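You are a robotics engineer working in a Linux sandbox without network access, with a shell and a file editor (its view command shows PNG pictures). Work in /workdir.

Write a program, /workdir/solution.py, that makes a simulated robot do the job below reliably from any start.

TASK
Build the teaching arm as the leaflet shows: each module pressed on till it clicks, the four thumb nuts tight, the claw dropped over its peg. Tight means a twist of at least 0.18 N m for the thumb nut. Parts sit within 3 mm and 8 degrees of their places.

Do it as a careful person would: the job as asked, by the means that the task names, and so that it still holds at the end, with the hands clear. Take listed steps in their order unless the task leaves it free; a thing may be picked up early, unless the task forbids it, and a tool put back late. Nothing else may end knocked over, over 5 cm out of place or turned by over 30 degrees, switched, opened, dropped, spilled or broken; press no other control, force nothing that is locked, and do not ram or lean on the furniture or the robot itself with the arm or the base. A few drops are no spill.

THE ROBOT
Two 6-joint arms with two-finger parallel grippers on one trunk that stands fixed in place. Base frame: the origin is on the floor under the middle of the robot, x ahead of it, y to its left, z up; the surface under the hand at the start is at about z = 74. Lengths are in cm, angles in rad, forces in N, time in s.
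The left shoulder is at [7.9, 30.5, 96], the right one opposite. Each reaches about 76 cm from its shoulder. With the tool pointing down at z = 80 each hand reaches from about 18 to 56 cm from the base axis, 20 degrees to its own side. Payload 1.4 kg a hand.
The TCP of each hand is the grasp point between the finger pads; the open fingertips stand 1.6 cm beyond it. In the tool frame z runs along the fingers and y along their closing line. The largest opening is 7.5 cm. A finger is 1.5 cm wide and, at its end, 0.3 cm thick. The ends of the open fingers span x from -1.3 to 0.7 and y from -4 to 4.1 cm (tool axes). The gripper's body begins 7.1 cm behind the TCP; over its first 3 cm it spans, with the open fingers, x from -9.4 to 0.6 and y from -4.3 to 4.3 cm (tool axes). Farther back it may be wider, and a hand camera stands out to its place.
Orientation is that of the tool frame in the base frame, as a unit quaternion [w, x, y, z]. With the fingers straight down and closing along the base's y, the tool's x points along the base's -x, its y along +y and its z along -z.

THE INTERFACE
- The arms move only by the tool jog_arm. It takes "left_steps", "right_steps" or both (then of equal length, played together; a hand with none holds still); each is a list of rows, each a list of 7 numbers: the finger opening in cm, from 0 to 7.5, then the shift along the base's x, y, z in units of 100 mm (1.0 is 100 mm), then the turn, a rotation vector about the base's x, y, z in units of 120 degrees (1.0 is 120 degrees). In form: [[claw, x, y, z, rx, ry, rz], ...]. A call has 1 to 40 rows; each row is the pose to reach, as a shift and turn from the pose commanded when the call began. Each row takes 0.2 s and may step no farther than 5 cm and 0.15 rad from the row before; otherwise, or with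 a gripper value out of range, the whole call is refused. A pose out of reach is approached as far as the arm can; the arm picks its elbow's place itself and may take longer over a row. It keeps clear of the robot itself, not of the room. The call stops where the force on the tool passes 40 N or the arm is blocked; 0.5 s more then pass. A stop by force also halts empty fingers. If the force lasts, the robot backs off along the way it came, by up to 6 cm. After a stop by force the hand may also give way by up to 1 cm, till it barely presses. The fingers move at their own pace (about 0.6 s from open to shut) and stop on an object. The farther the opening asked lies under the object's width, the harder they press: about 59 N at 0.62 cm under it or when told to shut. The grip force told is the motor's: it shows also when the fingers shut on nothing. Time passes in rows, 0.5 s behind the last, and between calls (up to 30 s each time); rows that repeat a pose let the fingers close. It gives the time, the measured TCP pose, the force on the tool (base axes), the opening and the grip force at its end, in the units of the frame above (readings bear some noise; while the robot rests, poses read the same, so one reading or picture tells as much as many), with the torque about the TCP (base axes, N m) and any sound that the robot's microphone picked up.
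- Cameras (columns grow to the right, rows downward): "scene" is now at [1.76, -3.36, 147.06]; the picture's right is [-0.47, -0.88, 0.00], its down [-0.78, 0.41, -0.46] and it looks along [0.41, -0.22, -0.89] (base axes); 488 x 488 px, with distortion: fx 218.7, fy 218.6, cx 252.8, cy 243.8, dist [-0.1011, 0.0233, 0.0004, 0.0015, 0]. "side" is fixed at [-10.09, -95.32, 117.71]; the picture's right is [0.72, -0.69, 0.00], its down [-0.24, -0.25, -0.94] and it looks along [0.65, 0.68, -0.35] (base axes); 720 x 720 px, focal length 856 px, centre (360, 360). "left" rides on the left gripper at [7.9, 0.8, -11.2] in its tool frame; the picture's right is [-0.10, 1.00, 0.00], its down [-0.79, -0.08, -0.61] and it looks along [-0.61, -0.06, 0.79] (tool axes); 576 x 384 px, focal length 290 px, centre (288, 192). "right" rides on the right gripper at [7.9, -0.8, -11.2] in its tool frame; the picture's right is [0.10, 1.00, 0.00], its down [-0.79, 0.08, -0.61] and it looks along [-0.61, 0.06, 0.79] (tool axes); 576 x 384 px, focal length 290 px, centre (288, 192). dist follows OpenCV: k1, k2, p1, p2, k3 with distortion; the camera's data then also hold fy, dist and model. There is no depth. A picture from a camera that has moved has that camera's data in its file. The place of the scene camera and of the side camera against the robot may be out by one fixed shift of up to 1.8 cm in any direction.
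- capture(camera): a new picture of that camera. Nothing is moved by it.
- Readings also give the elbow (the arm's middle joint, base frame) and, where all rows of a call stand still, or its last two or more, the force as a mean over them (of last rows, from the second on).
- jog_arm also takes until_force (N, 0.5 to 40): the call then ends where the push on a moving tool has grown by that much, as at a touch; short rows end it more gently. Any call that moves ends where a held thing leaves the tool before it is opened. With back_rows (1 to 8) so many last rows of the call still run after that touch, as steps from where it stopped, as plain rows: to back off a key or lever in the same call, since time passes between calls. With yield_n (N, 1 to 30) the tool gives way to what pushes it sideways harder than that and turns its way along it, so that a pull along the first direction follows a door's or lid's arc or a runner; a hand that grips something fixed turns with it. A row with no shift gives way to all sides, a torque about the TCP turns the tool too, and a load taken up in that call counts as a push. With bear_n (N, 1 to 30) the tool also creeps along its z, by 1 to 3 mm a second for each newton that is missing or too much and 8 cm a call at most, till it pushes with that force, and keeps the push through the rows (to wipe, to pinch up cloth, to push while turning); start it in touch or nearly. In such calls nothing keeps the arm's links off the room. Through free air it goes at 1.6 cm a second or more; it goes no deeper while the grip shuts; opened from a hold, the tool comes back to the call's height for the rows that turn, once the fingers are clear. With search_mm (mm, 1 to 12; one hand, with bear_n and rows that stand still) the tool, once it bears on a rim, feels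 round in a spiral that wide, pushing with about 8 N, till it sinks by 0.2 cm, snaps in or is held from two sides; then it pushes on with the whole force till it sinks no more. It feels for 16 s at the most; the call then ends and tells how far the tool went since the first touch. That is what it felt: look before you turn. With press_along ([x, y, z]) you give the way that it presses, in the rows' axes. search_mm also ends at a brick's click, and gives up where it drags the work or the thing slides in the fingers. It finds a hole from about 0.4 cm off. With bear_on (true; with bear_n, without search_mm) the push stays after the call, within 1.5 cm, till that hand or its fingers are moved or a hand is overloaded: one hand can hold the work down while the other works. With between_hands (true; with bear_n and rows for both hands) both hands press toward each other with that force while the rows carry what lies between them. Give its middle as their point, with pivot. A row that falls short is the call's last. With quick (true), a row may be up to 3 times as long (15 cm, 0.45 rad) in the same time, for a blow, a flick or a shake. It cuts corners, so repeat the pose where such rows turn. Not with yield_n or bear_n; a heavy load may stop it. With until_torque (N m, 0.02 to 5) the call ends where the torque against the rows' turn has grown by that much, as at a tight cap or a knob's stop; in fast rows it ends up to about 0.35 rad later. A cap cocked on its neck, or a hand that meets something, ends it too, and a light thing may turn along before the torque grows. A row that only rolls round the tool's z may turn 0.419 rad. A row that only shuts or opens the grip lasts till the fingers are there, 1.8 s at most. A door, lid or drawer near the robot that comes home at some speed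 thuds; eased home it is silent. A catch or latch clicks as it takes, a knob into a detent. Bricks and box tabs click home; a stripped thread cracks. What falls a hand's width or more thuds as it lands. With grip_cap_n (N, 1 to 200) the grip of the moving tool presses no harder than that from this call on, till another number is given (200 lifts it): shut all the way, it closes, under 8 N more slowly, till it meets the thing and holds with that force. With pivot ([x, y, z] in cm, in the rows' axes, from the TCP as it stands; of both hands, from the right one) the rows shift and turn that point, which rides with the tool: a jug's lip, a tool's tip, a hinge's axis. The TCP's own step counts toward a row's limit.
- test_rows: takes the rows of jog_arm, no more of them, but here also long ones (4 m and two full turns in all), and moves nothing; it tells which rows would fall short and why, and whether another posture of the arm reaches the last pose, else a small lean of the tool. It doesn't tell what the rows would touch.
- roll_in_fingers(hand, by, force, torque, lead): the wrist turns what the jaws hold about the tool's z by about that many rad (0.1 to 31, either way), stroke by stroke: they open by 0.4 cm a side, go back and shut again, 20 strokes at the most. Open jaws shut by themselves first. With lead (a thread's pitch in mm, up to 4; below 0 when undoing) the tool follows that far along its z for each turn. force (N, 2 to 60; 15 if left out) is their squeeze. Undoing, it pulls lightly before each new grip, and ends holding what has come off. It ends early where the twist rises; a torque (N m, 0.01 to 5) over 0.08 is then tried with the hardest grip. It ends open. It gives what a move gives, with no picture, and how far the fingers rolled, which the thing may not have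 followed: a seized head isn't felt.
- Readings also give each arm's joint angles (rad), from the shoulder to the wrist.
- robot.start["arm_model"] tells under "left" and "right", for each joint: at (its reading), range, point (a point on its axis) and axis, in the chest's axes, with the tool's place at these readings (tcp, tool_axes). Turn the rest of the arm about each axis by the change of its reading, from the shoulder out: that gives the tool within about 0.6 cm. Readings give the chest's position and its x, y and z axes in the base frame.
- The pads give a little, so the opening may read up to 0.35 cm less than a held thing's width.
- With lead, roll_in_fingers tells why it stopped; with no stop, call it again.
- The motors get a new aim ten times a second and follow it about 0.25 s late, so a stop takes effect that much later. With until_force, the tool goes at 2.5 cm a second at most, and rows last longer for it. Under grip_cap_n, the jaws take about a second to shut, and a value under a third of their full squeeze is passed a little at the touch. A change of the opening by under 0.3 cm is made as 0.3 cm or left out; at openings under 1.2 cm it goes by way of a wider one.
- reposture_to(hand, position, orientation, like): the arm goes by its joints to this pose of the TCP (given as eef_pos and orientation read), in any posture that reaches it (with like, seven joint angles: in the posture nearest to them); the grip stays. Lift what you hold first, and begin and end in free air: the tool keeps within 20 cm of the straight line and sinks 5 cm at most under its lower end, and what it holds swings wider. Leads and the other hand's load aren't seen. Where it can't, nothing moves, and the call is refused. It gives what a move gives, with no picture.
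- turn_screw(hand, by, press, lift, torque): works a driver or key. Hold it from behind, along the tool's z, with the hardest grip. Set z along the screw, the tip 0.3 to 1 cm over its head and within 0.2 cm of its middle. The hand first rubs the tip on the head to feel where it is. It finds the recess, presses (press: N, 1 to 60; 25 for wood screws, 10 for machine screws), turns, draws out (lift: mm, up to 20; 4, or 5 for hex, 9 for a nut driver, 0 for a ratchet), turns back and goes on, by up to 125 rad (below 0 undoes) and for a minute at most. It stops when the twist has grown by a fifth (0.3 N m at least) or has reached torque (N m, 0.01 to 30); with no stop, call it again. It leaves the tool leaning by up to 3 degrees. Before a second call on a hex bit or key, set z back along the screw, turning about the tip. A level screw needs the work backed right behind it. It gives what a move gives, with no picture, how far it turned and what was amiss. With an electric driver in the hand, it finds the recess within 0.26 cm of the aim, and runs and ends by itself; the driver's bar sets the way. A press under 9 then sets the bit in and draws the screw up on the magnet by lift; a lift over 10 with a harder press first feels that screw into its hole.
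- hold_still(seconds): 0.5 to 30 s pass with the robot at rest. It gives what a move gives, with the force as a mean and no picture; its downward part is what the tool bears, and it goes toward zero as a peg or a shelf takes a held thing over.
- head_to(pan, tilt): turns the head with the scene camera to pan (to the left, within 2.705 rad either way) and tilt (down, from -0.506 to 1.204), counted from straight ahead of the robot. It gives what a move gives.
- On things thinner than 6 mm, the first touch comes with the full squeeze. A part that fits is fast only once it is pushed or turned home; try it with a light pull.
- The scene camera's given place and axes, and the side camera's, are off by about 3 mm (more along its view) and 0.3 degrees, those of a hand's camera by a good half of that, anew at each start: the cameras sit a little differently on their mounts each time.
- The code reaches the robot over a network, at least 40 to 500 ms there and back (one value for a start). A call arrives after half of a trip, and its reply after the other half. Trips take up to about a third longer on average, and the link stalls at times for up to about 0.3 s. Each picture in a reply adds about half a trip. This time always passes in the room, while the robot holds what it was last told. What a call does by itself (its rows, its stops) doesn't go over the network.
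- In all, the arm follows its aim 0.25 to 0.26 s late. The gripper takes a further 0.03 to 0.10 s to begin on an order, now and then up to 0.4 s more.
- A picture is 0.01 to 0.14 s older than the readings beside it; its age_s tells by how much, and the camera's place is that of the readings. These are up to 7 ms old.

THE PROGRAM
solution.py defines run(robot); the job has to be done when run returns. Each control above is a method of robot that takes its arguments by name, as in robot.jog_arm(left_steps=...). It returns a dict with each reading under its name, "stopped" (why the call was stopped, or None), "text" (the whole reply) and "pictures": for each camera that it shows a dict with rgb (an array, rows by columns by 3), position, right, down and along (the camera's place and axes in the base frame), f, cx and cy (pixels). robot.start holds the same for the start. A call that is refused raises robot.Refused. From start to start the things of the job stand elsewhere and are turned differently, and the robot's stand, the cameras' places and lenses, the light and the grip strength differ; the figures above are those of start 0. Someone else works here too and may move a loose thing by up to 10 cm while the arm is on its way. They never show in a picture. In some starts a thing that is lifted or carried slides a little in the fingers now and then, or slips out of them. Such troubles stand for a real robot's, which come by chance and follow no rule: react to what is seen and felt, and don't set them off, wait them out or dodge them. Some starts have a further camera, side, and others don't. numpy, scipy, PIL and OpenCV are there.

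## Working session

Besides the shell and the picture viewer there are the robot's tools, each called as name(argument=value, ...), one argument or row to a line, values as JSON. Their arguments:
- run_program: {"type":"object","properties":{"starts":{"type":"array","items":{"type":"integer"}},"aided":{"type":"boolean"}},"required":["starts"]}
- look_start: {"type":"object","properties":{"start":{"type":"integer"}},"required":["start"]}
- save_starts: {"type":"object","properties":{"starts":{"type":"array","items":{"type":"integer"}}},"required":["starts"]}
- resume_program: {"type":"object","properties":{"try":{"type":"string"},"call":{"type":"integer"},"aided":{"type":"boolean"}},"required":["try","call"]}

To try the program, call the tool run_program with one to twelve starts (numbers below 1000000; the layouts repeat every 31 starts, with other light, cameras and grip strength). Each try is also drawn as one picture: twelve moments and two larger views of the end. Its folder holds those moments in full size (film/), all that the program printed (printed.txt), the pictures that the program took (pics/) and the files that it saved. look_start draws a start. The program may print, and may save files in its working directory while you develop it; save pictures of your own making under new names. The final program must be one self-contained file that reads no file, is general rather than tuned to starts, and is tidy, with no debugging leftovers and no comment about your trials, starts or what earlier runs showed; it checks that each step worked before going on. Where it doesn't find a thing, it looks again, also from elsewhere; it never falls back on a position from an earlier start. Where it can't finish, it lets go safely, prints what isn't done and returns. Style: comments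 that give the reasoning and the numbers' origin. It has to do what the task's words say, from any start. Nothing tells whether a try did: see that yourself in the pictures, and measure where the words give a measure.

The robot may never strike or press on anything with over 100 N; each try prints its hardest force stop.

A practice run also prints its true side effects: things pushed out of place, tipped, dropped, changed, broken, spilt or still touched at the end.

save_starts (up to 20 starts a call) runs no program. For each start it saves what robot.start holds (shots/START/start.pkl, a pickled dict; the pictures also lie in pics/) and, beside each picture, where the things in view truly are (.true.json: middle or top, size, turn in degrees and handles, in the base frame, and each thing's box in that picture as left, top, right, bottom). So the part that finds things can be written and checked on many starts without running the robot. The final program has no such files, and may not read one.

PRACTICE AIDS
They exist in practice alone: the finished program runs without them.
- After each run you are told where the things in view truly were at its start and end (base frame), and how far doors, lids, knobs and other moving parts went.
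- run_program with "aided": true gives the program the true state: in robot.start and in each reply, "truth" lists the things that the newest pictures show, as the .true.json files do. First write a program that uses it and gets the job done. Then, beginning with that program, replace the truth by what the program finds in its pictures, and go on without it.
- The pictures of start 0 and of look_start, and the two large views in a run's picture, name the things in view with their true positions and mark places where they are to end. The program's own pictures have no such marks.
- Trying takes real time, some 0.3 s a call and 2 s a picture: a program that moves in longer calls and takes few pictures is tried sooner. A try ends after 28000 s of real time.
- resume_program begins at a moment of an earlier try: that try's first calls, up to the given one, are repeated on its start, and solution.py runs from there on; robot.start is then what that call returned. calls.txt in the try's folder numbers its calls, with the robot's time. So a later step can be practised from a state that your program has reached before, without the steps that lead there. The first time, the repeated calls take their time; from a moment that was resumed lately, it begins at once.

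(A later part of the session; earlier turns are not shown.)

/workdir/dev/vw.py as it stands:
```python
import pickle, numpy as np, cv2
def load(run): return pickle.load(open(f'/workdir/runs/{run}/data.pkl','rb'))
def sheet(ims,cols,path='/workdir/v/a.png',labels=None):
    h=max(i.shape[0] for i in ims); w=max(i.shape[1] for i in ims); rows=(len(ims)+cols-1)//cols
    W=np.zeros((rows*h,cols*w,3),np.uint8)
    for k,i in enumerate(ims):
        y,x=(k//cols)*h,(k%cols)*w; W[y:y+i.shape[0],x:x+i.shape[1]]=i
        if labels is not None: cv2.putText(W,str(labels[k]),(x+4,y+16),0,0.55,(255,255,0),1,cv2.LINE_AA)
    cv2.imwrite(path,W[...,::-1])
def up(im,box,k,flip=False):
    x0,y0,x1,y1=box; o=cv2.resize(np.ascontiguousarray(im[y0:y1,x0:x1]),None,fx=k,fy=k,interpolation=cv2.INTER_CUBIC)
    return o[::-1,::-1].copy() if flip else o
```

```bash
cd /workdir; cat src/g_plan.py
```

```text
# ---------------------------------------------------------------- keeping clear

def finger_points():
    sections = np.array(FINGER_SECTIONS)[::-1]
    points = []
    for z in (1.65, 1.1, .5, -.2, -1, -1.9, -2.9, -4, -5, -6, -7.1):
        x0, x1, thickness = (np.interp(z, sections[:, 0], sections[:, k]) for k in (1, 2, 3))
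        count = int(np.ceil((x1 - x0) / (.7 - .12 * z))) + 1
        points += [(x, y, z) for x in np.linspace(x0, x1, count) for y in (0, thickness)]
    return np.array(points)


FINGER_POINTS = finger_points()
# Balls (x, y, z, radius) around the gripper's body, the wrist, the camera and its strut.
HAND_BALLS = np.array([(x, y, -8.8, 1.8) for x in (-7.8, -4.4, -1.) for y in (-2.8, 0, 2.8)]
                      + [(-4.4, 0, z, 3.8) for z in (-11.5, -15, -19)]
                      + [(x, 0, -13., 1.2) for x in (1, 3.5)]
                      + [(x, y, z, 1.75) for x, z in ((6.3, -13.3), (8.2, -12.3)) for y in (-1, 1)])
PLATFORM = Shape([box(ANY, (-12, 15.5), 90., (82, 92))])       # what the arms are bolted to


def clearance(world, arm, qs, opening, ignore=(), floor=TABLE_Z):
    """The free space around the arm and its load at each set of joint angles, less a margin."""
    qs = np.atleast_2d(qs)
    local = np.vstack([(FINGER_POINTS + [0, opening / 2, 0]) * [1, side, 1] for side in SIDES]
                      + [HAND_BALLS[:, :3]])
    radii = np.r_[np.zeros(2 * len(FINGER_POINTS)), HAND_BALLS[:, 3]]
    # The margin allows for the tool being turned by 2 degrees; its lean is known three times better.
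    margins = .04 * np.linalg.norm(local - [0, 0, 1.], axis=1)
    radii = radii + margins
    if arm.held:
        skin = move(arm.held.local, arm.held.shape.skin()[0][::4])
        local, radii = np.vstack([local, skin]), np.r_[radii, np.full(len(skin), .1)]
    points = move_each(arm.true_pose(qs) @ arm.tool.local, local)
    joints = arm.skeleton(arm.bent(qs))[1]
    links = np.array([[1, 0, 0], [.5, .5, 0], [.25, .75, 0], [0, 1, 0], [0, 0, 1]]) @ joints[:, 2:]
    points, radii = np.concatenate([points, links], 1), np.r_[radii, np.full(5, 6.)]
    free = points[..., 2] - floor
    free[:, :len(margins)] += .67 * margins
    obstacles = [(t.shape, t.pose) for t in world.known(ignore) if t is not arm.held]
    for shape, T in obstacles + [(PLATFORM, np.eye(4))]:
        inside = (points - T[:3, 3]) @ T[:3, :3]
        near = np.maximum(shape.low - inside, inside - shape.high).max(-1) < radii + 4
        if near.any():
            free[near] = np.minimum(free[near], shape.distance(inside[near]))
    return np.minimum((free - radii).min(1), 4)


def lifted(arm, q, level):
    """Joint angles with the tool raised to this level, drawn in where the reach needs it."""
    T = arm.true_pose(q)
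    inward = unit((arm.foot - T[:3, 3]) * [1, 1, 0])
    shifts = np.outer(np.arange(0, 25, 1.5), inward) + UP * max(0, level - T[2, 3])
    options = arm.joints_for(pose(shifts) @ T @ arm.tool.local)
    return options[np.argmax(arm.room(options) > min(.08, arm.room(q) - .01))]


def travel(world, arm, goal, opening=None):
    """Moves to joint angles by the lowest of a few routes that keeps well clear of everything."""
    opening = arm.opening if opening is None else opening
    width = arm.gap if arm.held else max(opening, arm.gap)
    if not np.isfinite(goal).all():
        raise Setback('the arm cannot reach that far')
    heights = arm.true_pose([arm.q, goal])[:, 2, 3]
    routes = [[arm.q, goal]] + [[arm.q, lifted(arm, arm.q, level), lifted(arm, goal, level), goal]
                                for level in heights.min() + np.array([3, 6, 9, 13, 17, 22, 28])]
    best = None
    for route in routes:
        if not (arm.room(np.array(route)) >= min(0, *arm.room(np.array([arm.q, goal])))).all():
            continue
        path = np.array([route[0]] + [q for a, b in zip(route, route[1:])
                                      for q in arm.between(a, b, 1.2)])
        # Loose parts may have been moved unseen, so the way also stays above the tallest.
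        free = clearance(world, arm, path, width, floor=TABLE_Z + 4.5)
        if free.min() < min(0, free[0], free[-1]) - .1:
            continue
        hops = np.linalg.norm(np.diff(arm.true_pose(path)[:, :3, 3], axis=0), axis=1)
        run = np.r_[0, np.cumsum(hops)]
        # The ends may be tight, but the way has to open out from them.
        wanted = np.minimum(2.5, np.minimum(free[0] + .15 * run, free[-1] + .15 * (run[-1] - run)))
        shortfall = (wanted - free).max()
        if best is None or shortfall < best[0] - .1:
            best = shortfall, path, free
        if shortfall < .3:
            break
    if best is None:
        raise Setback('there is no clear way')
    _, path, free = best
    # The arm trails its aim and cuts corners, so it goes slowly where there is little room.
    rows, k = [], 0
    while k < len(path) - 1:
        k = min(k + int(np.clip(free[max(0, k - 3):k + 5].min(), 1, 3.5)), len(path) - 1)
        rows.append(path[k])
    arm.jog(rows + rows[-1:], opening)
    # At rest in free air the command lies within a few millimetres of the reading.
    reading = arm.forward(arm.q)
    limit = spread6(.4, .4, 1.5, 1.5)
    lag = np.clip(step_between(reading, arm.forward(arm.aim)), -limit, limit)
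    arm.aim = arm.inverse(nudged(reading, lag))
    arm.drag = np.clip(4 * (goal - path[max(0, len(path) - 5)]), -arm.STICTION, arm.STICTION)
    arm.offset = arm.aim - arm.q - arm.drag


def vantage(world, arm, spot, height=23., swing=0.):
    """Joint angles that show the hand camera a spot, a little short of where the fingers hide it.

    The tool is that high above the table and heads away from the shoulder, turned by swing.
    """
    way = (spot - arm.foot)[:2]
    for rise, tilt in itertools.product((0, 6), (0, 10, 20, 30, -10, -20, 40)):
        R = tool_axes(np.arctan2(way[1], way[0]) + swing, tilt * DEG)
        eye, sight = R @ arm.camera.local[:3, 3], R @ about(1, -28 * DEG) @ UP
        length = (TABLE_Z + height + rise + eye[2] - spot[2]) / -sight[2]
        q = arm.joints_for(pose(spot - length * sight - eye, R))
        if arm.room(q) > .1 and clearance(world, arm, q, WIDEST)[0] > 2:
            return q
    return None


# ---------------------------------------------------------------- choosing grips

PAD = np.array([-.4, 0, .9])        # the middle of a fingertip's pad, in the tool frame
FIRST_TURN = -50 * DEG              # what a nut is turned by before it is let go

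# The closing direction in degrees (None: any), the place and width between the pads, the least
# height of the fingertips, the best height of the pads and the top of the faces that they press,
# all in the part's frame; then what speaks against the hold, how much of the width is a boss that
# the pads may miss, and how much wider the fingers open.
Hold = collections.namedtuple('Hold', 'closing x y width floor best top cost boss spare',
                              defaults=[0., 0., 2.4])
# Who takes a part how, how it is turned on arrival, and how far the fingers open at each end.
Plan = collections.namedtuple('Plan', 'cost arm grip spin opening release')


class Part:
    """How a part goes on: onto what, where, how deep it slides in, and how it can be held."""

    def __init__(self, name, host, place, depth, clicks, holds):
        self.name, self.host, self.seat, self.depth = name, host, pose(place), depth
        self.kind, self.clicks = name.rstrip(' 1234'), clicks
        self.holds = [Hold(*hold) for hold in holds]


# In the leaflet's order. A depth is the height of the wall, peg or stud that the part goes over.
PARTS = [
    Part('board', 'base', (6.79, 3.02, 1.4), .5, True,
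         [(0, 0, 0, 5.6, .65, 0, 1.35), (90, 0, 0, 4., .65, 0, 1.35, .4)]),
    Part('battery', 'base', (6.79, -3.79, 1.4), .5, False,
         [(0, 0, 0, 5.6, .7, 0, 1.8), (90, 0, 0, 3., .7, 0, 1.8, .4)]),
    Part('servo', 'base', (-4.21, 0, 1.4), .5, True,
         [(0, 0, 0, 4., .9, 2.2, 3.5), (90, 0, 0, 2., .9, 2.2, 3.5, .4)]),
    Part('radio', 'board', (1.39, 0, 1.7), .64, True,
         [(0, 0, 0, 1.4, .3, 0, 1.9), (90, 0, 0, 2.4, .3, 0, 1.9, .4)]),
    *[Part(f'spacer {n + 1}', 'base', (x, y, 1.4), 5., False, [(None, 0, 0, 1.4, 1., 2.6, 3.8)])
      for n, (x, y) in enumerate(STUDS)],
    # On its stand the fingertips can reach below the deck; on the table they have to touch that.
    Part('deck', 'base', (-4.2, 0, 5.2), 1.2, False,
         [hold for floor, cost in ((-.6, 0), (0, .5)) for hold in
          [(90, 0, 0, 5.2, floor, 0, .54, cost)] + [(0, x, y, 2.2, floor, 0, .54, cost + .4)
                                                    for x in (-4.5, 4.5) for y in (-3.8, 3.8)]]),
    *[Part(f'nut {n + 1}', 'base', (x, y, 5.8), .58, False, [(None, 0, 0, 2.5, .25, 0, 1.2)])
      for n, (x, y) in enumerate(STUDS)],
    Part('disc', 'servo', (0, 0, 4.42), .82, True, [(None, 0, 0, 5.2, .25, 0, 1.3)]),
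    Part('shoulder', 'disc', (0, 0, 1.3), .88, True,
         [(0, 0, 0, 4.2, .5, 1.8, 3.35), (90, 0, 0, 2.85, .5, 2.1, 3., .4, .45)]),
    Part('upper', 'shoulder', (0, 0, 3.4), .88, True,
         [(0, 0, 0, 3., .3, 1., 5.75), (90, 0, 0, 3., .5, 2.5, 5.75)]),
    Part('elbow', 'upper', (0, 0, 5.8), .88, True,
         [(0, 0, 0, 3.2, .4, 1.5, 2.65), (90, 0, 0, 2.45, .4, 1.7, 2.3, .4, .5)]),
    # For its peg the fingers open less than the block under it is long, so they can't catch that.
    Part('forearm', 'elbow', (0, 0, 2.7), .88, True,
         [(90, .3, 0, 2.4, .25, 0, 1.75), (0, 0, 0, 1.36, 1.85, 0, 2.6, .4, 0, 1.1)]),
    Part('head', 'forearm', (0, 0, 1.75), .88, True,
         [(90, 0, 0, 2.6, .3, 1.3, 2.35), (0, .24, 0, 2.7, .4, 1.6, 2.2, .4, .5)]),
    Part('claw', 'forearm', (7.5, 0, .45), .88, False,
         [(90, -.2, 0, 3.35, .3, 0, 2.), (0, 0, 0, 3., 1.25, 0, 2., .4)]),
]


class Grip:
    """One way to hold a part: the tool's pose in the part's frame, and the hold that it uses.

    The pads come to the hold's faces turned by skew, and find the part that much wider; they go so
    far beyond its middle. They sit high enough for the hand to clear the table in each of the
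    given ways for the part to lie.
    """

    TIPS = np.array([[-.9, 0, 1.65], [.4, 0, 1.65]])

    def __init__(self, shape, hold, heading, tilt, skew=0., beyond=0., rests=(0,)):
        self.shape, self.hold, self.heading, self.tilt, self.skew = shape, hold, heading, tilt, skew
        R = tool_axes(heading + skew, tilt)
        self.centre = np.array([hold.x, hold.y, (hold.floor + hold.top) / 2])
        for rest in rests:
            up = RESTS[rest][2]
            ground, top = shape.extent(up)
            floor, best, top = ((ground + .25, self.centre @ up, top - .1) if rest
                                else (hold.floor, hold.best, hold.top))
            tips = ((self.TIPS - PAD) @ (up @ R)).min()
            # Tilted far, the hand has to take hold higher up to keep its camera off the table.
            camera = ((HAND_BALLS[:, :3] - PAD) @ (up @ R) - HAND_BALLS[:, 3]).min()
            height = max(best, floor - tips)
            shallow = max(0, min(ground + .45 - camera, top - .75 - tips) - height)
            self.centre += up * (height + shallow - self.centre @ up)
        self.pose = pose(self.centre - R @ PAD + beyond * about(2, heading + skew)[:, 0], R)
        self.width = hold.width
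        if skew:
            skin = shape.skin()[0] - self.centre
            near = (skin[:, 2] > tips) & (np.linalg.norm(skin[:, :2], axis=1) < hold.width / 2 + 1)
            self.width = max(hold.width, 2 * abs(skin[near] @ R[:, 1]).max() + .1)
        # The more the tool is tilted, the flatter the camera sees a joint and the more a push slides.
        slants = np.arctan2(*-(RESTS[list(rests), 2] @ R)[:, [0, 2]].T)
        self.cost = 2.5 * ((slants - 10 * DEG) ** 2).max() + hold.cost + 6 * abs(skew)
        # Met askew, a part swings away about its near corner. It springs out of the fingers if
        # that leaves them only its top edge or the rim of a boss.
        short = abs(hold.width / 2 * abs(np.sin(skew)) - beyond)
        self.cost += (20 if hold.boss else 3) * short + (8 if skew else 2) * shallow

    @property
    def standoff(self):
        """How far the tool has to draw back for its fingertips to be 2 cm clear of the part."""
        distances = np.arange(4.5, 12, .5)
        tips = move(self.pose, np.outer(1.65 - distances, UP))
        return distances[np.argmax(self.shape.distance(tips) > 2)]


def back(T, distance):
    """A tool's pose drawn back along its fingers."""
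    return T @ pose(-UP * distance)


@functools.cache
def grips_of(part, fitting):
    """The grips for fitting a part, or those for merely moving it, which may be rougher."""
    grips = []
    for hold, tilt in itertools.product(part.holds, [*range(-20, 51, 5), 53, 55, 56, 57]):
        round_hold = hold.closing is None
        rough = tilt > 50 and not (fitting or round_hold or part.kind == 'deck')
        grips += [Grip(SHAPES[part.kind], hold, heading * DEG, tilt * DEG, skew * DEG, beyond)
                  for heading in (range(0, 360, 15) if round_hold
                                  else (hold.closing + 90, hold.closing + 270))
                  for skew in (range(-36, 37, 9) if rough else [0])
                  for beyond in ((0, .2, .4) if skew else [0])]
    costs = np.array([grip.cost for grip in grips]) * (1 if fitting else .3)
    return grips, np.array([grip.pose for grip in grips]), costs


@functools.cache
def toppled_grips(part, rests):
    """The grips that serve both of two ways to lie: closing level, and tilted 55 degrees at most."""
    ups, grips = RESTS[list(rests), 2], []
    for hold, heading, tilt in itertools.product(part.holds, range(0, 360, 90), range(-180, 180, 5)):
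        R = tool_axes(heading * DEG, tilt * DEG)
        if ((hold.closing is None or (heading - hold.closing) % 180)
                and abs(ups @ R[:, 1]).max() < .1 and (ups @ R[:, 2]).max() < -.57):
            grips.append(Grip(SHAPES[part.kind], hold, heading * DEG, tilt * DEG, rests=rests))
    return (grips, np.array([grip.pose for grip in grips]).reshape(-1, 4, 4),
            .3 * np.array([grip.cost for grip in grips]))


def strain(arm, poses, rise):
    """How awkward it is to go straight up by rise from these tool poses; inf if impossible."""
    qs = np.array([arm.joints_for(raised(poses, height)) for height in (-.5, rise)])
    room = arm.room(qs).min(0)
    cost = (np.maximum(.3 - room, 0) * 6) ** 2 + .3 * np.nan_to_num(qs[0, ..., 4:] ** 2).sum(-1)
    return np.where(room > .05, cost, np.inf)


def hand_room(world, arm, thing, poses, grip, rise, spares):
    """The widest of these extra openings with which the hand has room, and how much it has."""
    poses = [*poses, *(back(poses[-1], d) for d in (1.5, 3, 5)),
             *(raised(poses[0], h) for h in (rise / 2, rise))]
    qs = arm.joints_for(np.array(poses))
    if not np.isfinite(qs).all():
        return None, -1
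    for spare in spares:
        opening = min(grip.width + min(spare, grip.hold.spare), WIDEST)
        free = clearance(world, arm, qs, opening, ignore=[thing],
                         floor=TABLE_Z - .3 * (grip.hold.floor == 0)).min()
        if free > .05:
            break
    return opening, free


def plan_move(world, part, source, target, fitting, whim):
    """The easiest arm and grip for taking a part from one pose to another: a Plan, or None.

    whim(n) gives random costs, so that a fresh attempt does not repeat a grip that failed.
    """
    thing, rests = world[part.name], (rest_of(source), rest_of(target))
    grips, poses, costs = toppled_grips(part, rests) if any(rests) else grips_of(part, fitting)
    rise = part.depth + 2 if fitting else 2.5
    ends = pose(yaw=np.array([0, FIRST_TURN] if fitting and part.kind == 'nut' else [0.]))
    # A part that is round all over may arrive turned any way.
    any_way = part.kind in ('nut', 'spacer') and not rests[1]
    spins = pose(yaw=np.arange(0, 360, 15 if any_way else 360) * DEG)
    options = []
    for arm in world.arms:
        cost = strain(arm, source @ poses, 3.5) + costs + whim(len(grips))
        able = np.flatnonzero(np.isfinite(cost))
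        for spin in spins if len(able) else []:
            there = strain(arm, (target @ spin @ ends)[:, None] @ poses[able], rise).mean(0)
            options += [(c, arm, grips[k], spin) for c, k in zip(cost[able] + there, able)
                        if np.isfinite(c)]
    best, checked = None, {}
    for cost, arm, grip, spin in sorted(options, key=lambda option: option[0])[:400]:
        if best and cost > best.cost:
            break
        if (arm, grip) not in checked:
            checked[arm, grip] = hand_room(world, arm, thing, [source @ grip.pose], grip, 3.5,
                                           (2.4, 1.6, 1.1))
        opening, free = checked[arm, grip]
        if free < 0:
            continue
        release, free_there = hand_room(world, arm, thing, target @ spin @ ends @ grip.pose, grip,
                                        rise, (1.4, .9))
        cost += .6 * (grip.width + grip.hold.spare - opening)
        cost += 3 * max(0, .2 - min(free, free_there))
        if free_there > 0 and (not best or cost < best.cost):
            best = Plan(cost, arm, grip, spin, opening, release)
    return best


def free_spots(world, thing, rest=0):
    """Poses of a thing that lies in this way on bare table, before and beside the base."""
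    shape, y = thing.shape, world['base'].pose[1, 3]
    places = np.array([(x, y + dy, TABLE_Z) for x in range(33, 58, 4) for dy in range(-32, 33, 4)])
    free = np.min([t.shape.distance(move(inv(t.pose), places + UP))
                   for t in world.known(but=[thing])], 0)
    places = places[free > shape.radius + 2] + UP * np.ptp(shape.extent(RESTS[rest][2])) / 2
    turns = about(2, np.arange(0, 360, 30) * DEG) @ RESTS[rest]
    return pose(places[:, None], turns).reshape(-1, 4, 4) @ pose(-shape.middle)


def rough_costs(world, grips, spots, end=None, rise=3.5):
    """For each spot the least cost of having a part there, and at the pose end in the same grip."""
    (_, poses, costs), least = grips, np.full(len(spots), np.inf)
    for arm in world.arms:
        cost = costs if end is None else costs + strain(arm, end @ poses, rise)
        best = [k for k in np.argsort(cost)[:14] if np.isfinite(cost[k])]
        if best and len(spots):
            through = strain(arm, spots[:, None] @ poses[best], 3.5) + cost[best]
            least = np.minimum(least, through.min(1))
    return least


def plan_stopover(world, part, source, target, whim):
    """A spot on the table by way of which a part reaches its seat with ease.

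    The hand takes a new grip there, or the other hand takes over. Returns the cost of the second
    move, the spot and the plan of the first move, or None.
    """
    spots = free_spots(world, world[part.name])
    total = (.5 * rough_costs(world, grips_of(part, False), spots, source) + whim(len(spots))
             + rough_costs(world, grips_of(part, True), spots, target, part.depth + 2))
    found = []
    for k in np.argsort(total)[:60:3]:
        first = np.isfinite(total[k]) and plan_move(world, part, source, spots[k], False, whim)
        second = first and plan_move(world, part, spots[k], target, True, whim)
        if second:
            found.append((second.cost + .2 * first.cost, spots[k], first))
        if len(found) == 3:
            break
    return min(found, key=lambda option: option[0], default=None)


def plan_righting(world, part, source, whim, may_turn=True):
    """The spot and plan for tipping a toppled part a quarter turn nearer to upright, or None.

    The hand comes tilted one way and leaves tilted the other. Where the part points the wrong way
    for that, the plan only lays it down turned round, on a spot from which it can go on.
    """
    rest = rest_of(source)
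    for new in [*(range(1, 5) if rest == 5 else [0])] + may_turn * [rest]:
        spots = free_spots(world, world[part.name], new)
        total = rough_costs(world, toppled_grips(part, (rest, new)), spots, source)
        if 0 < new < 5:
            total += rough_costs(world, toppled_grips(part, (new, 0)), spots)
        for k in np.argsort(total + whim(len(spots)))[:200:7]:
            plan = np.isfinite(total[k]) and plan_move(world, part, source, spots[k], False, whim)
            if plan and (not new or plan_righting(world, part, spots[k], whim, False)):
                return spots[k], plan
    return None


class Swing:
    """How a hand swings about a nut's axis: clockwise from the first heading to the last.

    Upright, the hand reaches only the near studs; the farther it is tilted, the wider the circle
    that the wrist has to go round.
    """

    HOLD = Hold(None, 0, 0, 2.5, .35, 0, 0)         # with the fingertips well above the deck

    def __init__(self, arm, tilt):
        self.arm, self.grip = arm, Grip(SHAPES['nut'], self.HOLD, 0, tilt)
        # The lagging joints cut that circle by about 2 mm at this many radians a row.
        self.stride = 18.5 * DEG * min(1, np.sqrt(.25 / np.sin(tilt)))
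        self.first = self.last = 0.

    def at(self, place, heading):
        return pose(place, yaw=heading) @ self.grip.pose

    def lay_out(self, world, nut, place, opening, crook):
        """Finds the widest range with room for the hand and the elbow crooked at least so far."""
        way = place - self.arm.foot
        headings = np.arctan2(way[1], way[0]) + np.arange(100, -101, -5) * DEG
        qs = self.arm.joints_for(self.at(place, headings))
        able = (self.arm.room(qs) > .08) & (self.arm.crook(qs) > crook)
        if able.sum() > 6:
            able[able] = clearance(world, self.arm, qs[able], opening, ignore=[nut]) > 0
        runs = [list(run) for ok, run in itertools.groupby(range(len(able)), able.item) if ok]
        self.first, self.last = headings[max(runs, key=len, default=[0])][[0, -1]]
        return self.first - self.last > 29 * DEG

    def seconds(self):
        """The time for six turns; each stroke takes 3.5 s more for the fingers and a picture."""
        sweep = self.first - self.last
        return 12 * np.pi / sweep * (.4 * sweep / self.stride + 3.5)


def plan_swing(world, nut, place, opening, last_arm):
    """The swing that runs a nut down soonest, with a bent elbow and little tilt if it can."""
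    for crook in (Arm.STRETCHED + .05, .35, 0):
        swings = [Swing(arm, tilt * DEG) for arm in world.arms for tilt in range(5, 56, 5)]
        swings = [swing for swing in swings if swing.lay_out(world, nut, place, opening, crook)]
        if swings:
            return min(swings, key=lambda swing: swing.seconds() + 130 * swing.grip.tilt ** 2
                       + 12 * (swing.arm is not last_arm))
    raise Setback('no hand has room to turn it')
```

```bash
cd /workdir/runs; for r in $(grep -l "SEEK nut" */log.txt); do echo == $r; grep "nut" $r | grep "find nut\|righting\|examined\|SETBACK\|catch_thread" | cut -c1-170 | head -14; done; cat ../dev/m_mix.py; cat ../dev/m_res.py ../dev/res.py
```

```text
== 024_start47/log.txt
[6 369s] SETBACK nut 1 stopped in row 13 (left hand): the held thing left the tool; the commanded pose is now the measured one | fit:2301 tighten:2285 run:2040 run_down:2
[14 386s] SETBACK nut 1 stopped in row 19 (left hand): the held thing left the tool; the commanded pose is now the measured one | fit:2301 tighten:2285 run:2040 run_down:
[47 490s]    find nut 1 0.93 (array([ 72.8, -19.6,  74. ]), 0)
[47 490s]    find nut 1 0.83 (array([ 71.4, -17.3,  75.3]), 90)
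[48 495s] SETBACK nut 1 the nut 1 is not where it was | fit:2301 tighten:2285 run:2040 run_down:2024 see:1990 confirm:1145
[90 682s] SETBACK nut 1 the arm cannot reach that far | fit:2301 tighten:2285 run:2040 run_down:2023 stroke:2003 play:1982 rows_for:1015
[96 694s]    find nut 1 0.0 False
[97 698s] SETBACK nut 1 the nut 1 is not where it was | fit:2301 tighten:2285 run:2040 run_down:2024 see:1990 confirm:1145
== 026_start62/log.txt
[248 398s] SETBACK nut 1 stopped in row 14 (right hand): the held thing left the tool; the commanded pose is now the measured one | fit:2392 tighten:2376 run:2120 run_dow
[326 541s] SETBACK nut 2 stopped in row 14 (right hand): the held thing left the tool; the commanded pose is now the measured one | fit:2392 tighten:2376 run:2120 run_dow
[336 558s] SETBACK nut 2 stopped in row 7 (right hand): the held thing left the tool; the commanded pose is now the measured one | fit:2392 tighten:2376 run:2120 run_down
[420 706s] SETBACK nut 3 stopped in row 1 (right hand): the held thing left the tool; the commanded pose is now the measured one | fit:2392 tighten:2376 run:2123 let_go:1
[520 883s] SETBACK nut 4 stopped in row 1 (right hand): the held thing left the tool; the commanded pose is now the measured one | fit:2392 tighten:2376 run:2123 let_go:1
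[535 910s] SETBACK nut 4 stopped in row 8 (right hand): the held thing left the tool; the commanded pose is now the measured one | fit:2392 tighten:2376 run:2120 run_down
== 027_start1002/log.txt
[122 236s]    find nut 1 [(0, 33.1), (2, 29.2), (2, 29.2), (4, 29.9), (4, 29.9), (5, 31.8)]
== 027_start1003/log.txt
[115 300s]    find nut 3 [(0, 12.3), (2, 11.0), (2, 11.0), (3, 10.7), (3, 10.7), (5, 11.8)]
[121 313s]    find nut 3 [(0, 35.5), (2, 31.6), (2, 31.6), (3, 31.5), (3, 31.5), (5, 34.1)]
== 027_start1011/log.txt
[142 301s]    find nut 1 [(0, 35.0), (2, 30.6), (2, 30.6), (3, 30.4), (3, 30.4), (5, 33.6)]
== 027_start1021/log.txt
[85 190s]    find nut 3 [(0, 4.7), (1, 7.0), (1, 7.0), (4, 6.7), (4, 6.7), (5, 4.5)]
[91 203s]    find nut 3 [(0, 11.3), (1, 22.1), (1, 22.1), (4, 21.8), (4, 21.8), (5, 10.9)]
[91 203s] ===== righting nut 3 1 0 -35
== 027_start1026/log.txt
[212 459s]    find nut 1 [(0, 32.0), (1, 28.9), (1, 28.9), (4, 29.0), (3, 29.0), (5, 30.7)]
== 027_start1036/log.txt
[59 127s]    find nut 3 [(0, 11.5), (2, 10.1), (2, 10.1), (3, 10.3), (3, 10.3), (5, 11.0)]
[65 138s]    find nut 3 [(0, 31.6), (1, 29.6), (1, 29.6), (4, 29.9), (4, 29.9), (5, 30.3)]
== 033_start204/log.txt
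[202 387s] SETBACK nut 1 stopped in row 8 (left hand): the held thing left the tool; the commanded pose is now the measured one | fit:2495 set_on:2470 bring:2222 travel:1
[211 403s]    find nut 1 [(0, 33.9), (1, 29.1), (1, 29.1), (3, 29.3), (3, 29.3), (5, 32.6)]
[211 403s]    examined nut 1 [47.35 22.99 73.98] 0.0
[365 746s] SETBACK nut 1 it does not get tight | fit:2499 tighten:2482 run:2194
[514 1080s] SETBACK nut 1 it does not get tight | fit:2499 tighten:2482 run:2194
[663 1411s] SETBACK nut 1 it does not get tight | fit:2499 tighten:2482 run:2194
[808 1736s] SETBACK nut 1 it does not get tight | fit:2499 tighten:2482 run:2194
== 033_start205/log.txt
[229 361s] SETBACK nut 1 stopped in row 4 (left hand): the held thing left the tool; the commanded pose is now the measured one | fit:2495 set_on:2470 bring:2222 travel:1
[238 374s]    find nut 1 [(0, 36.2), (1, 34.8), (1, 34.8), (4, 34.2), (4, 34.2), (5, 34.8)]
[238 374s]    examined nut 1 [42.66 21.79 75.21] 3.6
[240 380s] SETBACK nut 1 it lies elsewhere than thought | fit:2495 set_on:2466 pick:2325
[474 830s] SETBACK nut 2 stopped in row 1 (right hand): the held thing left the tool; the commanded pose is now the measured one | fit:2499 tighten:2482 run:2192 <genexpr
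def drop_test(job,names,seed):
    job.survey(); world=job.world; rng=np.random.default_rng(seed)
    for name in names:
        part=[p for p in PARTS if p.name==name][0]; thing=world[name]; job.failures=0
        try:
            while not thing.known: job.seek(thing)
            plan=None
            for _ in range(60):
                spots=free_spots(world,thing,0); spots=spots[(abs(spots[:,0,3]-41)<6)]
                room=np.min([t.shape.distance(move(inv(t.pose),spots[:,:3,3]+UP)) for t in world.known(but=[thing])],0)
                spots=spots[room>np.percentile(room,60)]; spot=spots[rng.integers(len(spots))]
                plan=plan_move(world,part,thing.pose,spot,False,job.whim)
                if plan: break
            if not plan: continue
            job.pick(part,plan); arm=plan.arm; job.lift(arm,3.5)
            for _ in range(50):
                T=raised(spot,rng.uniform(5,12))@plan.spin@inv(thing.local); T=nudged(T,np.r_[0,0,0,rng.normal(size=2)*.35,0]); q=arm.joints_for(T)
                if arm.room(q)>.15 and clearance(world,arm,q,arm.gap)[0]>2: break
            job.bring(arm,q); was=thing.pose
            log('##### drop',name,was[:3,3],'lean',round(lean_of(was)/DEG))
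            arm.jog([arm.aim]*4,min(7.5,arm.gap+3)); arm.gap=0
            thing.rest_on(None, thing.shape.on_table(thing.pose), spread6(1, .05, .5, 6)); arm.held,thing.found=None,False; arm.gap=arm.opening
            dump(job,f'j{ROBOT.n}_drop{name[:3]+name[-1]}.pkl')
            job.seek(thing); log('##### found',name,rest_of(thing.pose),thing.pose[:3,3])
            for _ in range(4):
                if rest_of(thing.pose):
                    spot,plan=plan_righting(world,part,thing.pose,job.whim); log('===== righting',name,rest_of(thing.pose),rest_of(spot),round(plan.grip.tilt/DEG))
                    job.relay(part,spot,plan)
            log('##### done',name,rest_of(thing.pose))
        except Setback as e:
            log('##### SETBACK',name,e,'|',' '.join(f'{f.name}:{f.lineno}' for f in traceback.extract_tb(e.__traceback__)))
            try: job.free_hands()
            except Setback as e: log('##### SETBACK2',e)
    job.done=PARTS; job.finish()
@guarded
def run(robot):
    n=int(os.getcwd().split('_start')[-1]); job=Job(robot)
    if n<1000:
        del PARTS[11:]; job.run()
    else: drop_test(job,[['head','servo','spacer 1','radio','nut 1','claw'],['upper','elbow','nut 3','shoulder','disc','head'],['spacer 2','battery','board','forearm','elbow','radio']][n%3],n)
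@guarded
def run(robot):
    import json
    d=json.load(open('/workdir/dev/resume.json')); here=os.getcwd().split('_start')[-1]
    path=min((p for p in d if f'_start{here}/' in p),key=lambda p:abs(d[p][0]-robot.start['clock']))
    log('resume',path,d[path][0],robot.start['clock'])
    job=undump(path,robot); n=json.load(open('/workdir/dev/howmany.json'))
    for part in PARTS[len(job.done):][:n]:
        dump(job, f'j{ROBOT.n}_{part.name[:3] + part.name[-1]}.pkl')
        if not job.fit(part): break
        job.done.append(part)
    dump(job, f'j{ROBOT.n}_end.pkl')
    if len(job.done)==len(PARTS): job.finish()
# res.py run snapshot-name : registers a snapshot for m_res.py and prints the resume arguments
import sys,json,os,glob,re
from tools import *
R='/workdir/dev/resume.json'; d=json.load(open(R)) if os.path.exists(R) else {}
for a in sys.argv[1:]:
    run,nm=a.split(':'); st,L=calls(run)
    path=sorted(glob.glob(f'/workdir/runs/{run}/j*{nm}.pkl'),key=lambda p:int(re.findall(r'/j(\d+)_',p)[0]))[0]; n=int(re.findall(r'/j(\d+)_',path)[0])
    total=sum(1 for l in open(f'/workdir/runs/{run}/calls.txt') if re.match(r'\s*\d+',l))
    r=([st]+[c[3] for c in L[:n] if 'clock' in c[3]])[-1]
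    d[path]=[r['clock']]
    print(run,'call',n+total-len(L),os.path.basename(path),d[path])
json.dump(d,open(R,'w'))
```

```bash
cd /workdir; grep -n "SETBACK\|=====" runs/033_start210/log.txt | cut -c1-200 | sed -n 1,14p; cat dev/lg.sh; grep -n "def undump" -A22 dev/rec.py dev/tools.py
```

```text
24:[20 26s] ===== board right 90 10 cost 0.4 7.5 7.0
42:[36 58s] ===== battery right 90 10 cost 0.4 7.5 7.0
62:[54 87s] ===== servo right 90 15 cost 0.2 6.4 5.4
80:[70 114s] ===== radio right 90 10 cost 0.0 3.8 2.8
98:[86 143s] ===== spacer 1 left 90 20 cost 0.1 3.8 2.8
124:[110 183s] ===== spacer 2 left 90 30 cost 0.3 3.8 2.8
148:[127 213s] SETBACK spacer 2 the arm cannot reach that far | fit:2495 set_on:2471 run:2033 push:1998 wiggle:2010 rows_for:1045
149:[127 213s] ===== spacer 2 right 165 25 cost 0.3 3.8 2.8
156:[130 224s] SETBACK spacer 2 the spacer 2 is not where it was | fit:2495 set_on:2466 pick:2319 confirm:1176
246:[159 287s] SETBACK spacer 2 it lies toppled over | fit:2495 set_on:2447
290:[173 323s] SETBACK spacer 2 it lies toppled over | fit:2495 set_on:2447
308:[181 363s] SETBACK spacer 2 it lies toppled over | fit:2495 set_on:2447
#!/bin/bash
# lg.sh run from to [width]: log lines between calls, the looks cut to the held thing
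awk -v a=$2 -v b=$3 '{n=substr($1,2)+0} n>=a && n<=b' /workdir/runs/$1/log.txt | grep -v '] look' | sed -e 's/  */ /g' -e 's/ ray .*//' -e 's/\[ /[/g' -e 's/ \]/]/g' | cut -c1-${4:-150}
dev/rec.py:27:def undump(path,robot=None):
dev/rec.py-28-    class U(pickle.Unpickler):
dev/rec.py-29-        def persistent_load(s,p): return {'cls':lambda:globals()[p[1]],'robot':lambda:robot,'shape':lambda:SHAPES[p[1]],'part':lambda:[x for x in PARTS if x.name==p[1]][0],'none':lambda:None}[p[0]]()
dev/rec.py-30-    return U(open(path,'rb')).load()
dev/rec.py-31-ROBOT=None; _LOG=None
dev/rec.py-32-np.set_printoptions(precision=2,suppress=True,linewidth=220)
dev/rec.py-33-def log(*a):
dev/rec.py-34-    if a==("",): return
dev/rec.py-35-    global _LOG
dev/rec.py-36-    if ROBOT is None: return
dev/rec.py-37-    if _LOG is None: _LOG=open('log.txt','w')
dev/rec.py-38-    print(f'[{ROBOT.n} {ROBOT.clock:.0f}s]',*a,file=_LOG,flush=True)
dev/rec.py-39-def fmt(step): return '(%.2f %.2f %.2f|%.1f %.1f %.1f)'%(*step[:3],*(np.asarray(step[3:])/DEG))
dev/rec.py-40-def snap(world,arm,view,supports):
dev/rec.py-41-    if ROBOT is None: return
dev/rec.py-42-    log('look',' '.join(f'{t.name}:{x:.2f}' for t,x in supports.items()))
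dev/rec.py-43-    """overlay picture for debugging"""
dev/rec.py-44-    os.makedirs('ov',exist_ok=True); k=2
dev/rec.py-45-    im=cv2.resize(view.rgb.astype('u1'),None,fx=k,fy=k,interpolation=cv2.INTER_CUBIC); Ci=inv(arm.camera.pose)
dev/rec.py-46-    for t,e in world.edges.items():
dev/rec.py-47-        for p,h in zip((view.project(move(Ci@t.pose,e.points))+.5)*k-.5,e.hit):
dev/rec.py-48-            if abs(p).max()<5000: cv2.circle(im,tuple(np.round(p*8).astype(int)),7,(0,255,0) if h>.5 else (255,0,0),-1,cv2.LINE_AA,3)
dev/rec.py-49-    cv2.imwrite(f'ov/{getattr(view,"n",ROBOT.n)}.jpg',im[::-1,::-1,::-1],[cv2.IMWRITE_JPEG_QUALITY,85])
```

```bash
cd /workdir; cat src/e_arm.py
```

```text
# ---------------------------------------------------------------- the arms

JOINTS = [0, 1, 3, 4, 5, 6]                 # the third of the seven readings is a dummy
DOWN = np.diag([-1., 1., -1.])              # the tool pointing down, closing along y
WIDEST = 7.5
ROW_UNITS = np.array([10.] * 3 + [120 * DEG] * 3)

# A finger's sections along the tool's z: (z, x from, x to, thickness), from the hand pictures.
FINGER_SECTIONS = [(1.65, -.8, .25, .28), (-1., -2.8, .5, .72), (-5., -5.6, .4, 2.55),
                   (-7.1, -7.5, .4, 2.7)]


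def finger_section(side, z, x0, x1, thickness):
    return [(x, side * y, z) for x in (x0, x1) for y in (0, thickness)]


FINGERS = {side: [Wedge(finger_section(side, *a), finger_section(side, *b))
                  for a, b in zip(FINGER_SECTIONS, FINGER_SECTIONS[1:])] for side in SIDES}
PALM = Shape([box(FINGER, (-9.4, .6), 13., (-9., -6.))])


def tool_axes(heading, tilt):
    """Fingers down, then swung by tilt about their closing line toward the heading."""
    return about(2, heading) @ about(1, -np.asarray(tilt, float)) @ DOWN


class Setback(Exception):
    """A step went wrong in a way that a fresh attempt may mend; blame: by the way it was tried."""

    def __init__(self, reason, blame=True):
        super().__init__(reason)
        self.blame = blame


class Stopped(Setback):
    """The robot ended a move early."""


class Arm:
    """Kinematics and reading errors of one arm, and the moves that it makes.

    Joint angles are kept in one convention for both arms: swing, shoulder, elbow, wrist pitch,
    wrist yaw and roll, the last two being zero with the tool in the arm's plane.
    """

    # The readings' errors: six joint offsets, the sag of four joints under weight, and a shift.
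    ERROR_SPREAD = [.035] * 6 + [.035] * 4 + [.5] * 3
    # What that model leaves over, and the joint travel (rad) after which it is a new draw.
    SLACK, SLACK_TRAVEL = np.array([.07] * 3 + [.25 * DEG] * 3), .6
    # Friction makes each joint stop about this far short of its command.
    STICTION = np.array([.1, .17, .17, .5, .33, .33]) * DEG
    # N m per rad between a joint's command and the link that it drives.
    STIFFNESS = np.array([300., 300., 300., 20., 20., 20.])
    # This near to straight, the elbow may turn only so far a row: if it goes faster, the hand is
    # up to 3 cm from where it reads for a second or two.
    STRETCHED, STRETCHED_STEP = .48, 1.6 * DEG

    def __init__(self, robot, side, kalman):
        self.robot, self.side, self.kalman = robot, side, kalman
        model = robot.start['arm_model'][side]
        chest = np.array(robot.start['chest position'])
        points, axes = np.array(model['point'])[JOINTS] + chest, np.array(model['axis'])[JOINTS]
        tool = pose(chest + model['tcp'], nearest_rotation(np.array(model['tool_axes']).T))
        outward = unit((points[1] - points[0]) * [1, 1, 0])
        self.signs = np.sign([axes[0, 2], 1, 1, 1, -axes[4] @ outward, axes[5] @ tool[:3, 2]])
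        self.zero = np.array([0, 0, 0, 0, np.pi / 2, 0])
        limits = self.signs * (np.array(model['range'])[JOINTS].T - self.zero)
        self.limits = np.sort(limits, 0)
        q = self.signs * (np.array(model['at'])[JOINTS] - self.zero)
        # Links as complex numbers (up + i outward), each for a joint angle of zero.
        wrist = points[4] + axes[4] * ((points[5] - points[4]) @ axes[4])
        chain = np.vstack([points[:4], wrist])
        self.links = (np.diff(chain @ UP + 1j * chain @ outward)
                      * np.exp(-1j * np.r_[0, np.cumsum(q[1:4])]))
        self.foot, self.grip_offset = points[0], (tool[:3, 3] - wrist) @ tool[:3, :3]

        self.q, self.aim = q, q
        self.opening = self.gap = WIDEST
        self.errors = np.zeros(len(self.ERROR_SPREAD))
        kalman.enrol(self, self.ERROR_SPREAD)
        self.tool = Frame(kalman, self, np.eye(4), self.SLACK)
        self.table_tint = np.zeros(3, 'f4')
        view = View(robot.start['pictures'][side], self.table_tint)
        self.reported_mount = inv(tool) @ view.reported
        self.camera = Frame(kalman, self.tool, self.reported_mount, [.15] * 3 + [.3 * DEG] * 3)
        self.held, self.clicks = None, 0
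        self.drag, self.offset = np.zeros(6), np.zeros(6)

    # ---- kinematics

    def skeleton(self, q):
        """Tool poses, and the places of foot, shoulder, elbow, wrist and wrist centre."""
        q = np.asarray(q)
        pitch = np.concatenate([0 * q[..., :1], np.cumsum(q[..., 1:4], -1)], -1)
        plane = np.cumsum(self.links * np.exp(1j * pitch), -1)
        plane = np.concatenate([0 * plane[..., :1], plane], -1)[..., None]
        swing = about(2, q[..., 0])
        joints = self.foot + plane.real * UP + plane.imag * swing[..., None, :, 0]
        R = (swing @ about(1, pitch[..., 3] - np.pi) @ about(0, -q[..., 4])
             @ about(2, -q[..., 5]) @ DOWN)
        return pose(joints[..., 4, :] + R @ self.grip_offset, R), joints

    def forward(self, q):
        return self.skeleton(q)[0]

    def inverse(self, T):
        """Elbow-up joint angles for poses as the motors read them; NaN where out of reach."""
        wrist = T[..., :3, 3] - T[..., :3, :3] @ self.grip_offset - self.foot
        swing = np.arctan2(wrist[..., 1], wrist[..., 0])
        M = about(2, -swing) @ T[..., :3, :3] @ DOWN
        pitch = np.arctan2(M[..., 0, 2], M[..., 2, 2]) + np.pi
        yaw = np.arcsin(np.clip(M[..., 1, 2], -1, 1))
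        roll = -np.arctan2(M[..., 1, 0], M[..., 1, 1])
        column, upper, fore, hand = self.links
        reach = (wrist[..., 2] + 1j * np.hypot(wrist[..., 0], wrist[..., 1])
                 - column - hand * np.exp(1j * pitch))
        cosine = (abs(reach) ** 2 - abs(upper) ** 2 - abs(fore) ** 2) / (2 * abs(upper * fore))
        elbow = np.arccos(np.where(abs(cosine) < 1, cosine, np.nan)) - np.angle(fore / upper)
        shoulder = np.angle(reach) - np.angle(upper + fore * np.exp(1j * elbow))
        return np.stack([swing, shoulder, elbow, pitch - shoulder - elbow, yaw, roll], -1)

    def room(self, q):
        """The least angle by which joints may still turn; the elbow ends just short of straight."""
        room = np.minimum(q - self.limits[0], self.limits[1] - q).min(-1)
        return np.nan_to_num(np.minimum(room, .5 * (self.crook(q) - .06)), nan=-1.)

    def crook(self, q):
        """How far the elbow is from straight."""
        return q[..., 2] + np.angle(self.links[2] / self.links[1])

    def jacobian(self, q):
        T, joints = self.skeleton(q)
        swing = about(2, q[0])
        yaw_axis = -(swing @ about(1, q[1:4].sum() - np.pi))[:, 0]
        axes = np.array([UP, swing[:, 1], swing[:, 1], swing[:, 1], yaw_axis, T[:3, 2]])
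        return np.vstack([np.cross(axes, T[:3, 3] - joints[[0, 1, 2, 3, 4, 4]]).T, axes.T])

    def sag(self, q):
        """The pattern of the weight's torque on the shoulder, elbow and two wrist joints."""
        T, joints = self.skeleton(q)
        hand = T[..., :3, :] @ [-4.4, 0, -14., 1]
        places = np.concatenate([joints, hand[..., None, :]], -2) @ about(2, q[..., 0])
        _, shoulder, elbow, wrist, _, hand = np.moveaxis(places[..., 0], -1, 0)
        sideways = (places[..., 5, 1] - places[..., 4, 1]) * -np.cos(q[..., 1:4].sum(-1))
        return np.stack([hand + elbow + .7 * wrist - 2.7 * shoulder,
                         hand + .7 * wrist - 1.7 * elbow, hand - wrist, sideways], -1) / 50

    def bent(self, q):
        bent = q + self.errors[:6]
        bent[..., 1:5] += self.sag(q) * self.errors[6:10]
        return bent

    def true_pose(self, q):
        return pose(self.errors[10:]) @ self.forward(self.bent(np.asarray(q)))

    def joints_for(self, T):
        """The readings at which the tool truly has this pose."""
        bent = self.inverse(pose(-self.errors[10:]) @ T @ inv(self.tool.local))
        q = bent
        for _ in range(3):
            q = q + bent - self.bent(q)
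        return q

    # ---- the filter's side

    @property
    def pose(self):
        return self.true_pose(self.q)

    def locate(self):
        slopes = np.zeros((6, len(self.kalman.cov)))
        J = self.jacobian(self.bent(self.q))
        slopes[:, self.index] = np.c_[J, J[:, 1:5] * self.sag(self.q), np.eye(6)[:, :3]]
        return self.pose, slopes

    def shift(self, step):
        self.errors = self.errors + step

    def unsettle(self, keep):
        self.kalman.fade(self.tool, keep, self.SLACK)
        self.tool.local = nudged(np.eye(4), keep * step_between(np.eye(4), self.tool.local))

    def arrive(self, T):
        """Takes in a new reading of the tool's pose."""
        q = self.inverse(T)
        if np.isfinite(q).all():
            self.unsettle(.9 * np.exp(-np.abs(q - self.q).sum() / self.SLACK_TRAVEL))
            self.q = q

    def read(self, reply):
        q = self.signs * (np.array(reply[self.side + '_joint angles'])[JOINTS] - self.zero)
        self.arrive(pose(reply[self.side + '_eef_pos'], self.forward(q)[:3, :3]))
        self.gap, self.squeeze = reply[self.side + '_finger_gap'], reply[self.side + '_finger_force']
        self.force = np.array(reply[self.side + '_force'])
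        self.torque = np.array(reply[self.side + '_ft_torque'])

    def listen(self, reply):
        heard = str(reply.get('heard'))
        self.clicks += 'snap' in heard or 'click' in heard
        if reply.get('heard') or reply.get('stopped'): log('   HEARD', heard, reply.get('stopped'))   #DEV
        return reply

    def capture(self):
        reply = self.listen(self.robot.capture(camera=self.side))
        view = View(reply['pictures'][self.side], self.table_tint)
        view.n = getattr(self.robot, 'n', 0)   #DEV
        self.recall(view)
        return view

    def recall(self, view):
        """Takes the arm to stand as it did for this picture."""
        self.arrive(view.reported @ inv(self.reported_mount))

    def hand_items(self):
        T = self.tool.pose
        return [(wedge, T @ pose((0, side * self.gap / 2, 0)))
                for side in SIDES for wedge in FINGERS[side]] + [(PALM, T)]

    # ---- moving

    def jog(self, path, openings=None, **manner):
        """Plays joint angles row by row; the rows count from the last command."""
        openings = np.broadcast_to(self.opening if openings is None else openings, len(path))
        path = np.clip(path, self.limits[0] + .02, self.limits[1] - .02)
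        stride = 13. if manner.get('quick') else 4.5
        rows = [(q, float(opening)) for a, b, opening in zip([self.aim, *path], path, openings)
                for q in self.between(a, b, stride)]
        start = self.forward(self.aim)
        steps = [[opening, *(step_between(start, self.forward(q)) / ROW_UNITS).tolist()]
                 for q, opening in rows[:40]]
        reply = self.listen(self.robot.jog_arm(**{self.side + '_steps': steps}, **manner))
        self.read(reply)
        # A row that falls short ends the call as a stop does, with the command at the reading.
        stop = reply['stopped'] or re.search('out of reach.*|$', reply['text'])[0]
        done = int(re.search(r'row (\d+)|$', stop)[1] or len(steps))
        self.aim, self.opening = rows[done - 1]
        if stop:
            self.aim, self.offset = self.q, np.zeros(6)
            # Opening a grip that is wound up counts as falling short, but only in angle.
            if 'short by 0.0 cm' not in stop:
                raise Stopped(stop)
        if rows[done:]:
            self.jog(*zip(*rows[done:]), **manner)

    def between(self, start, end, stride):
        """Joint angles from start (left out) to end, the tool making at most this stride."""
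        poses = self.forward(np.linspace(start, end, 5))
        steps = np.array([step_between(a, b) for a, b in zip(poses, poses[1:])])
        count = 4 * max(np.linalg.norm(steps[:, :3], axis=1).max() / stride,
                        np.linalg.norm(steps[:, 3:], axis=1).max() / (.032 * stride))
        if min(self.crook(start), self.crook(end)) < self.STRETCHED:
            count = max(count, abs(end[2] - start[2]) / self.STRETCHED_STEP)
        return list(np.linspace(start, end, max(1, int(np.ceil(count))) + 1)[1:])

    def line(self, waypoints, stride, start=None):
        """Tool poses along straight lines through the waypoints."""
        poses = [self.tool.pose if start is None else start]
        for T in waypoints:
            origin, step = poses[-1], step_between(poses[-1], T)
            count = int(max(np.linalg.norm(step[:3]) / stride, np.linalg.norm(step[3:]) / .09)) + 1
            poses += [nudged(origin, step * (k + 1) / count) for k in range(count)]
        return poses[1:]

    def rows_for(self, poses, friction=1.):
        """Commands that lead the tool through the poses, allowing for each joint's friction."""
        path = self.joints_for(np.array(poses))
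        if not np.isfinite(path).all():
            raise Setback('the arm cannot reach that far')
        rows, most = [], friction * self.STICTION
        for before, q in zip(np.vstack([self.q, path]), path):
            self.drag = np.clip(self.drag + 4 * (q - before), -most, most)
            rows.append(q + self.drag + self.offset)
        return rows

    def give(self, force, point):
        """How far beyond its place each joint is to be sent to push with this force at a point.

        The wrist is far softer than the arm, so a command that merely lies below a tilted tool
        would push along the fingers and shove the work aside.
        """
        lever = point - self.tool.pose[:3, 3]
        return self.jacobian(self.q).T @ np.r_[force, np.cross(lever, force)] / 100 / self.STIFFNESS

    def steer(self, *waypoints, stride=1., free=True, friction=1.):
        """Straight moves; where they end free of any touch, they show what commands are off by."""
        rows = self.rows_for(self.line(waypoints, stride), friction)
        self.jog(rows + rows[-1:])
        if free:
            self.offset = self.aim - self.q - self.drag
```

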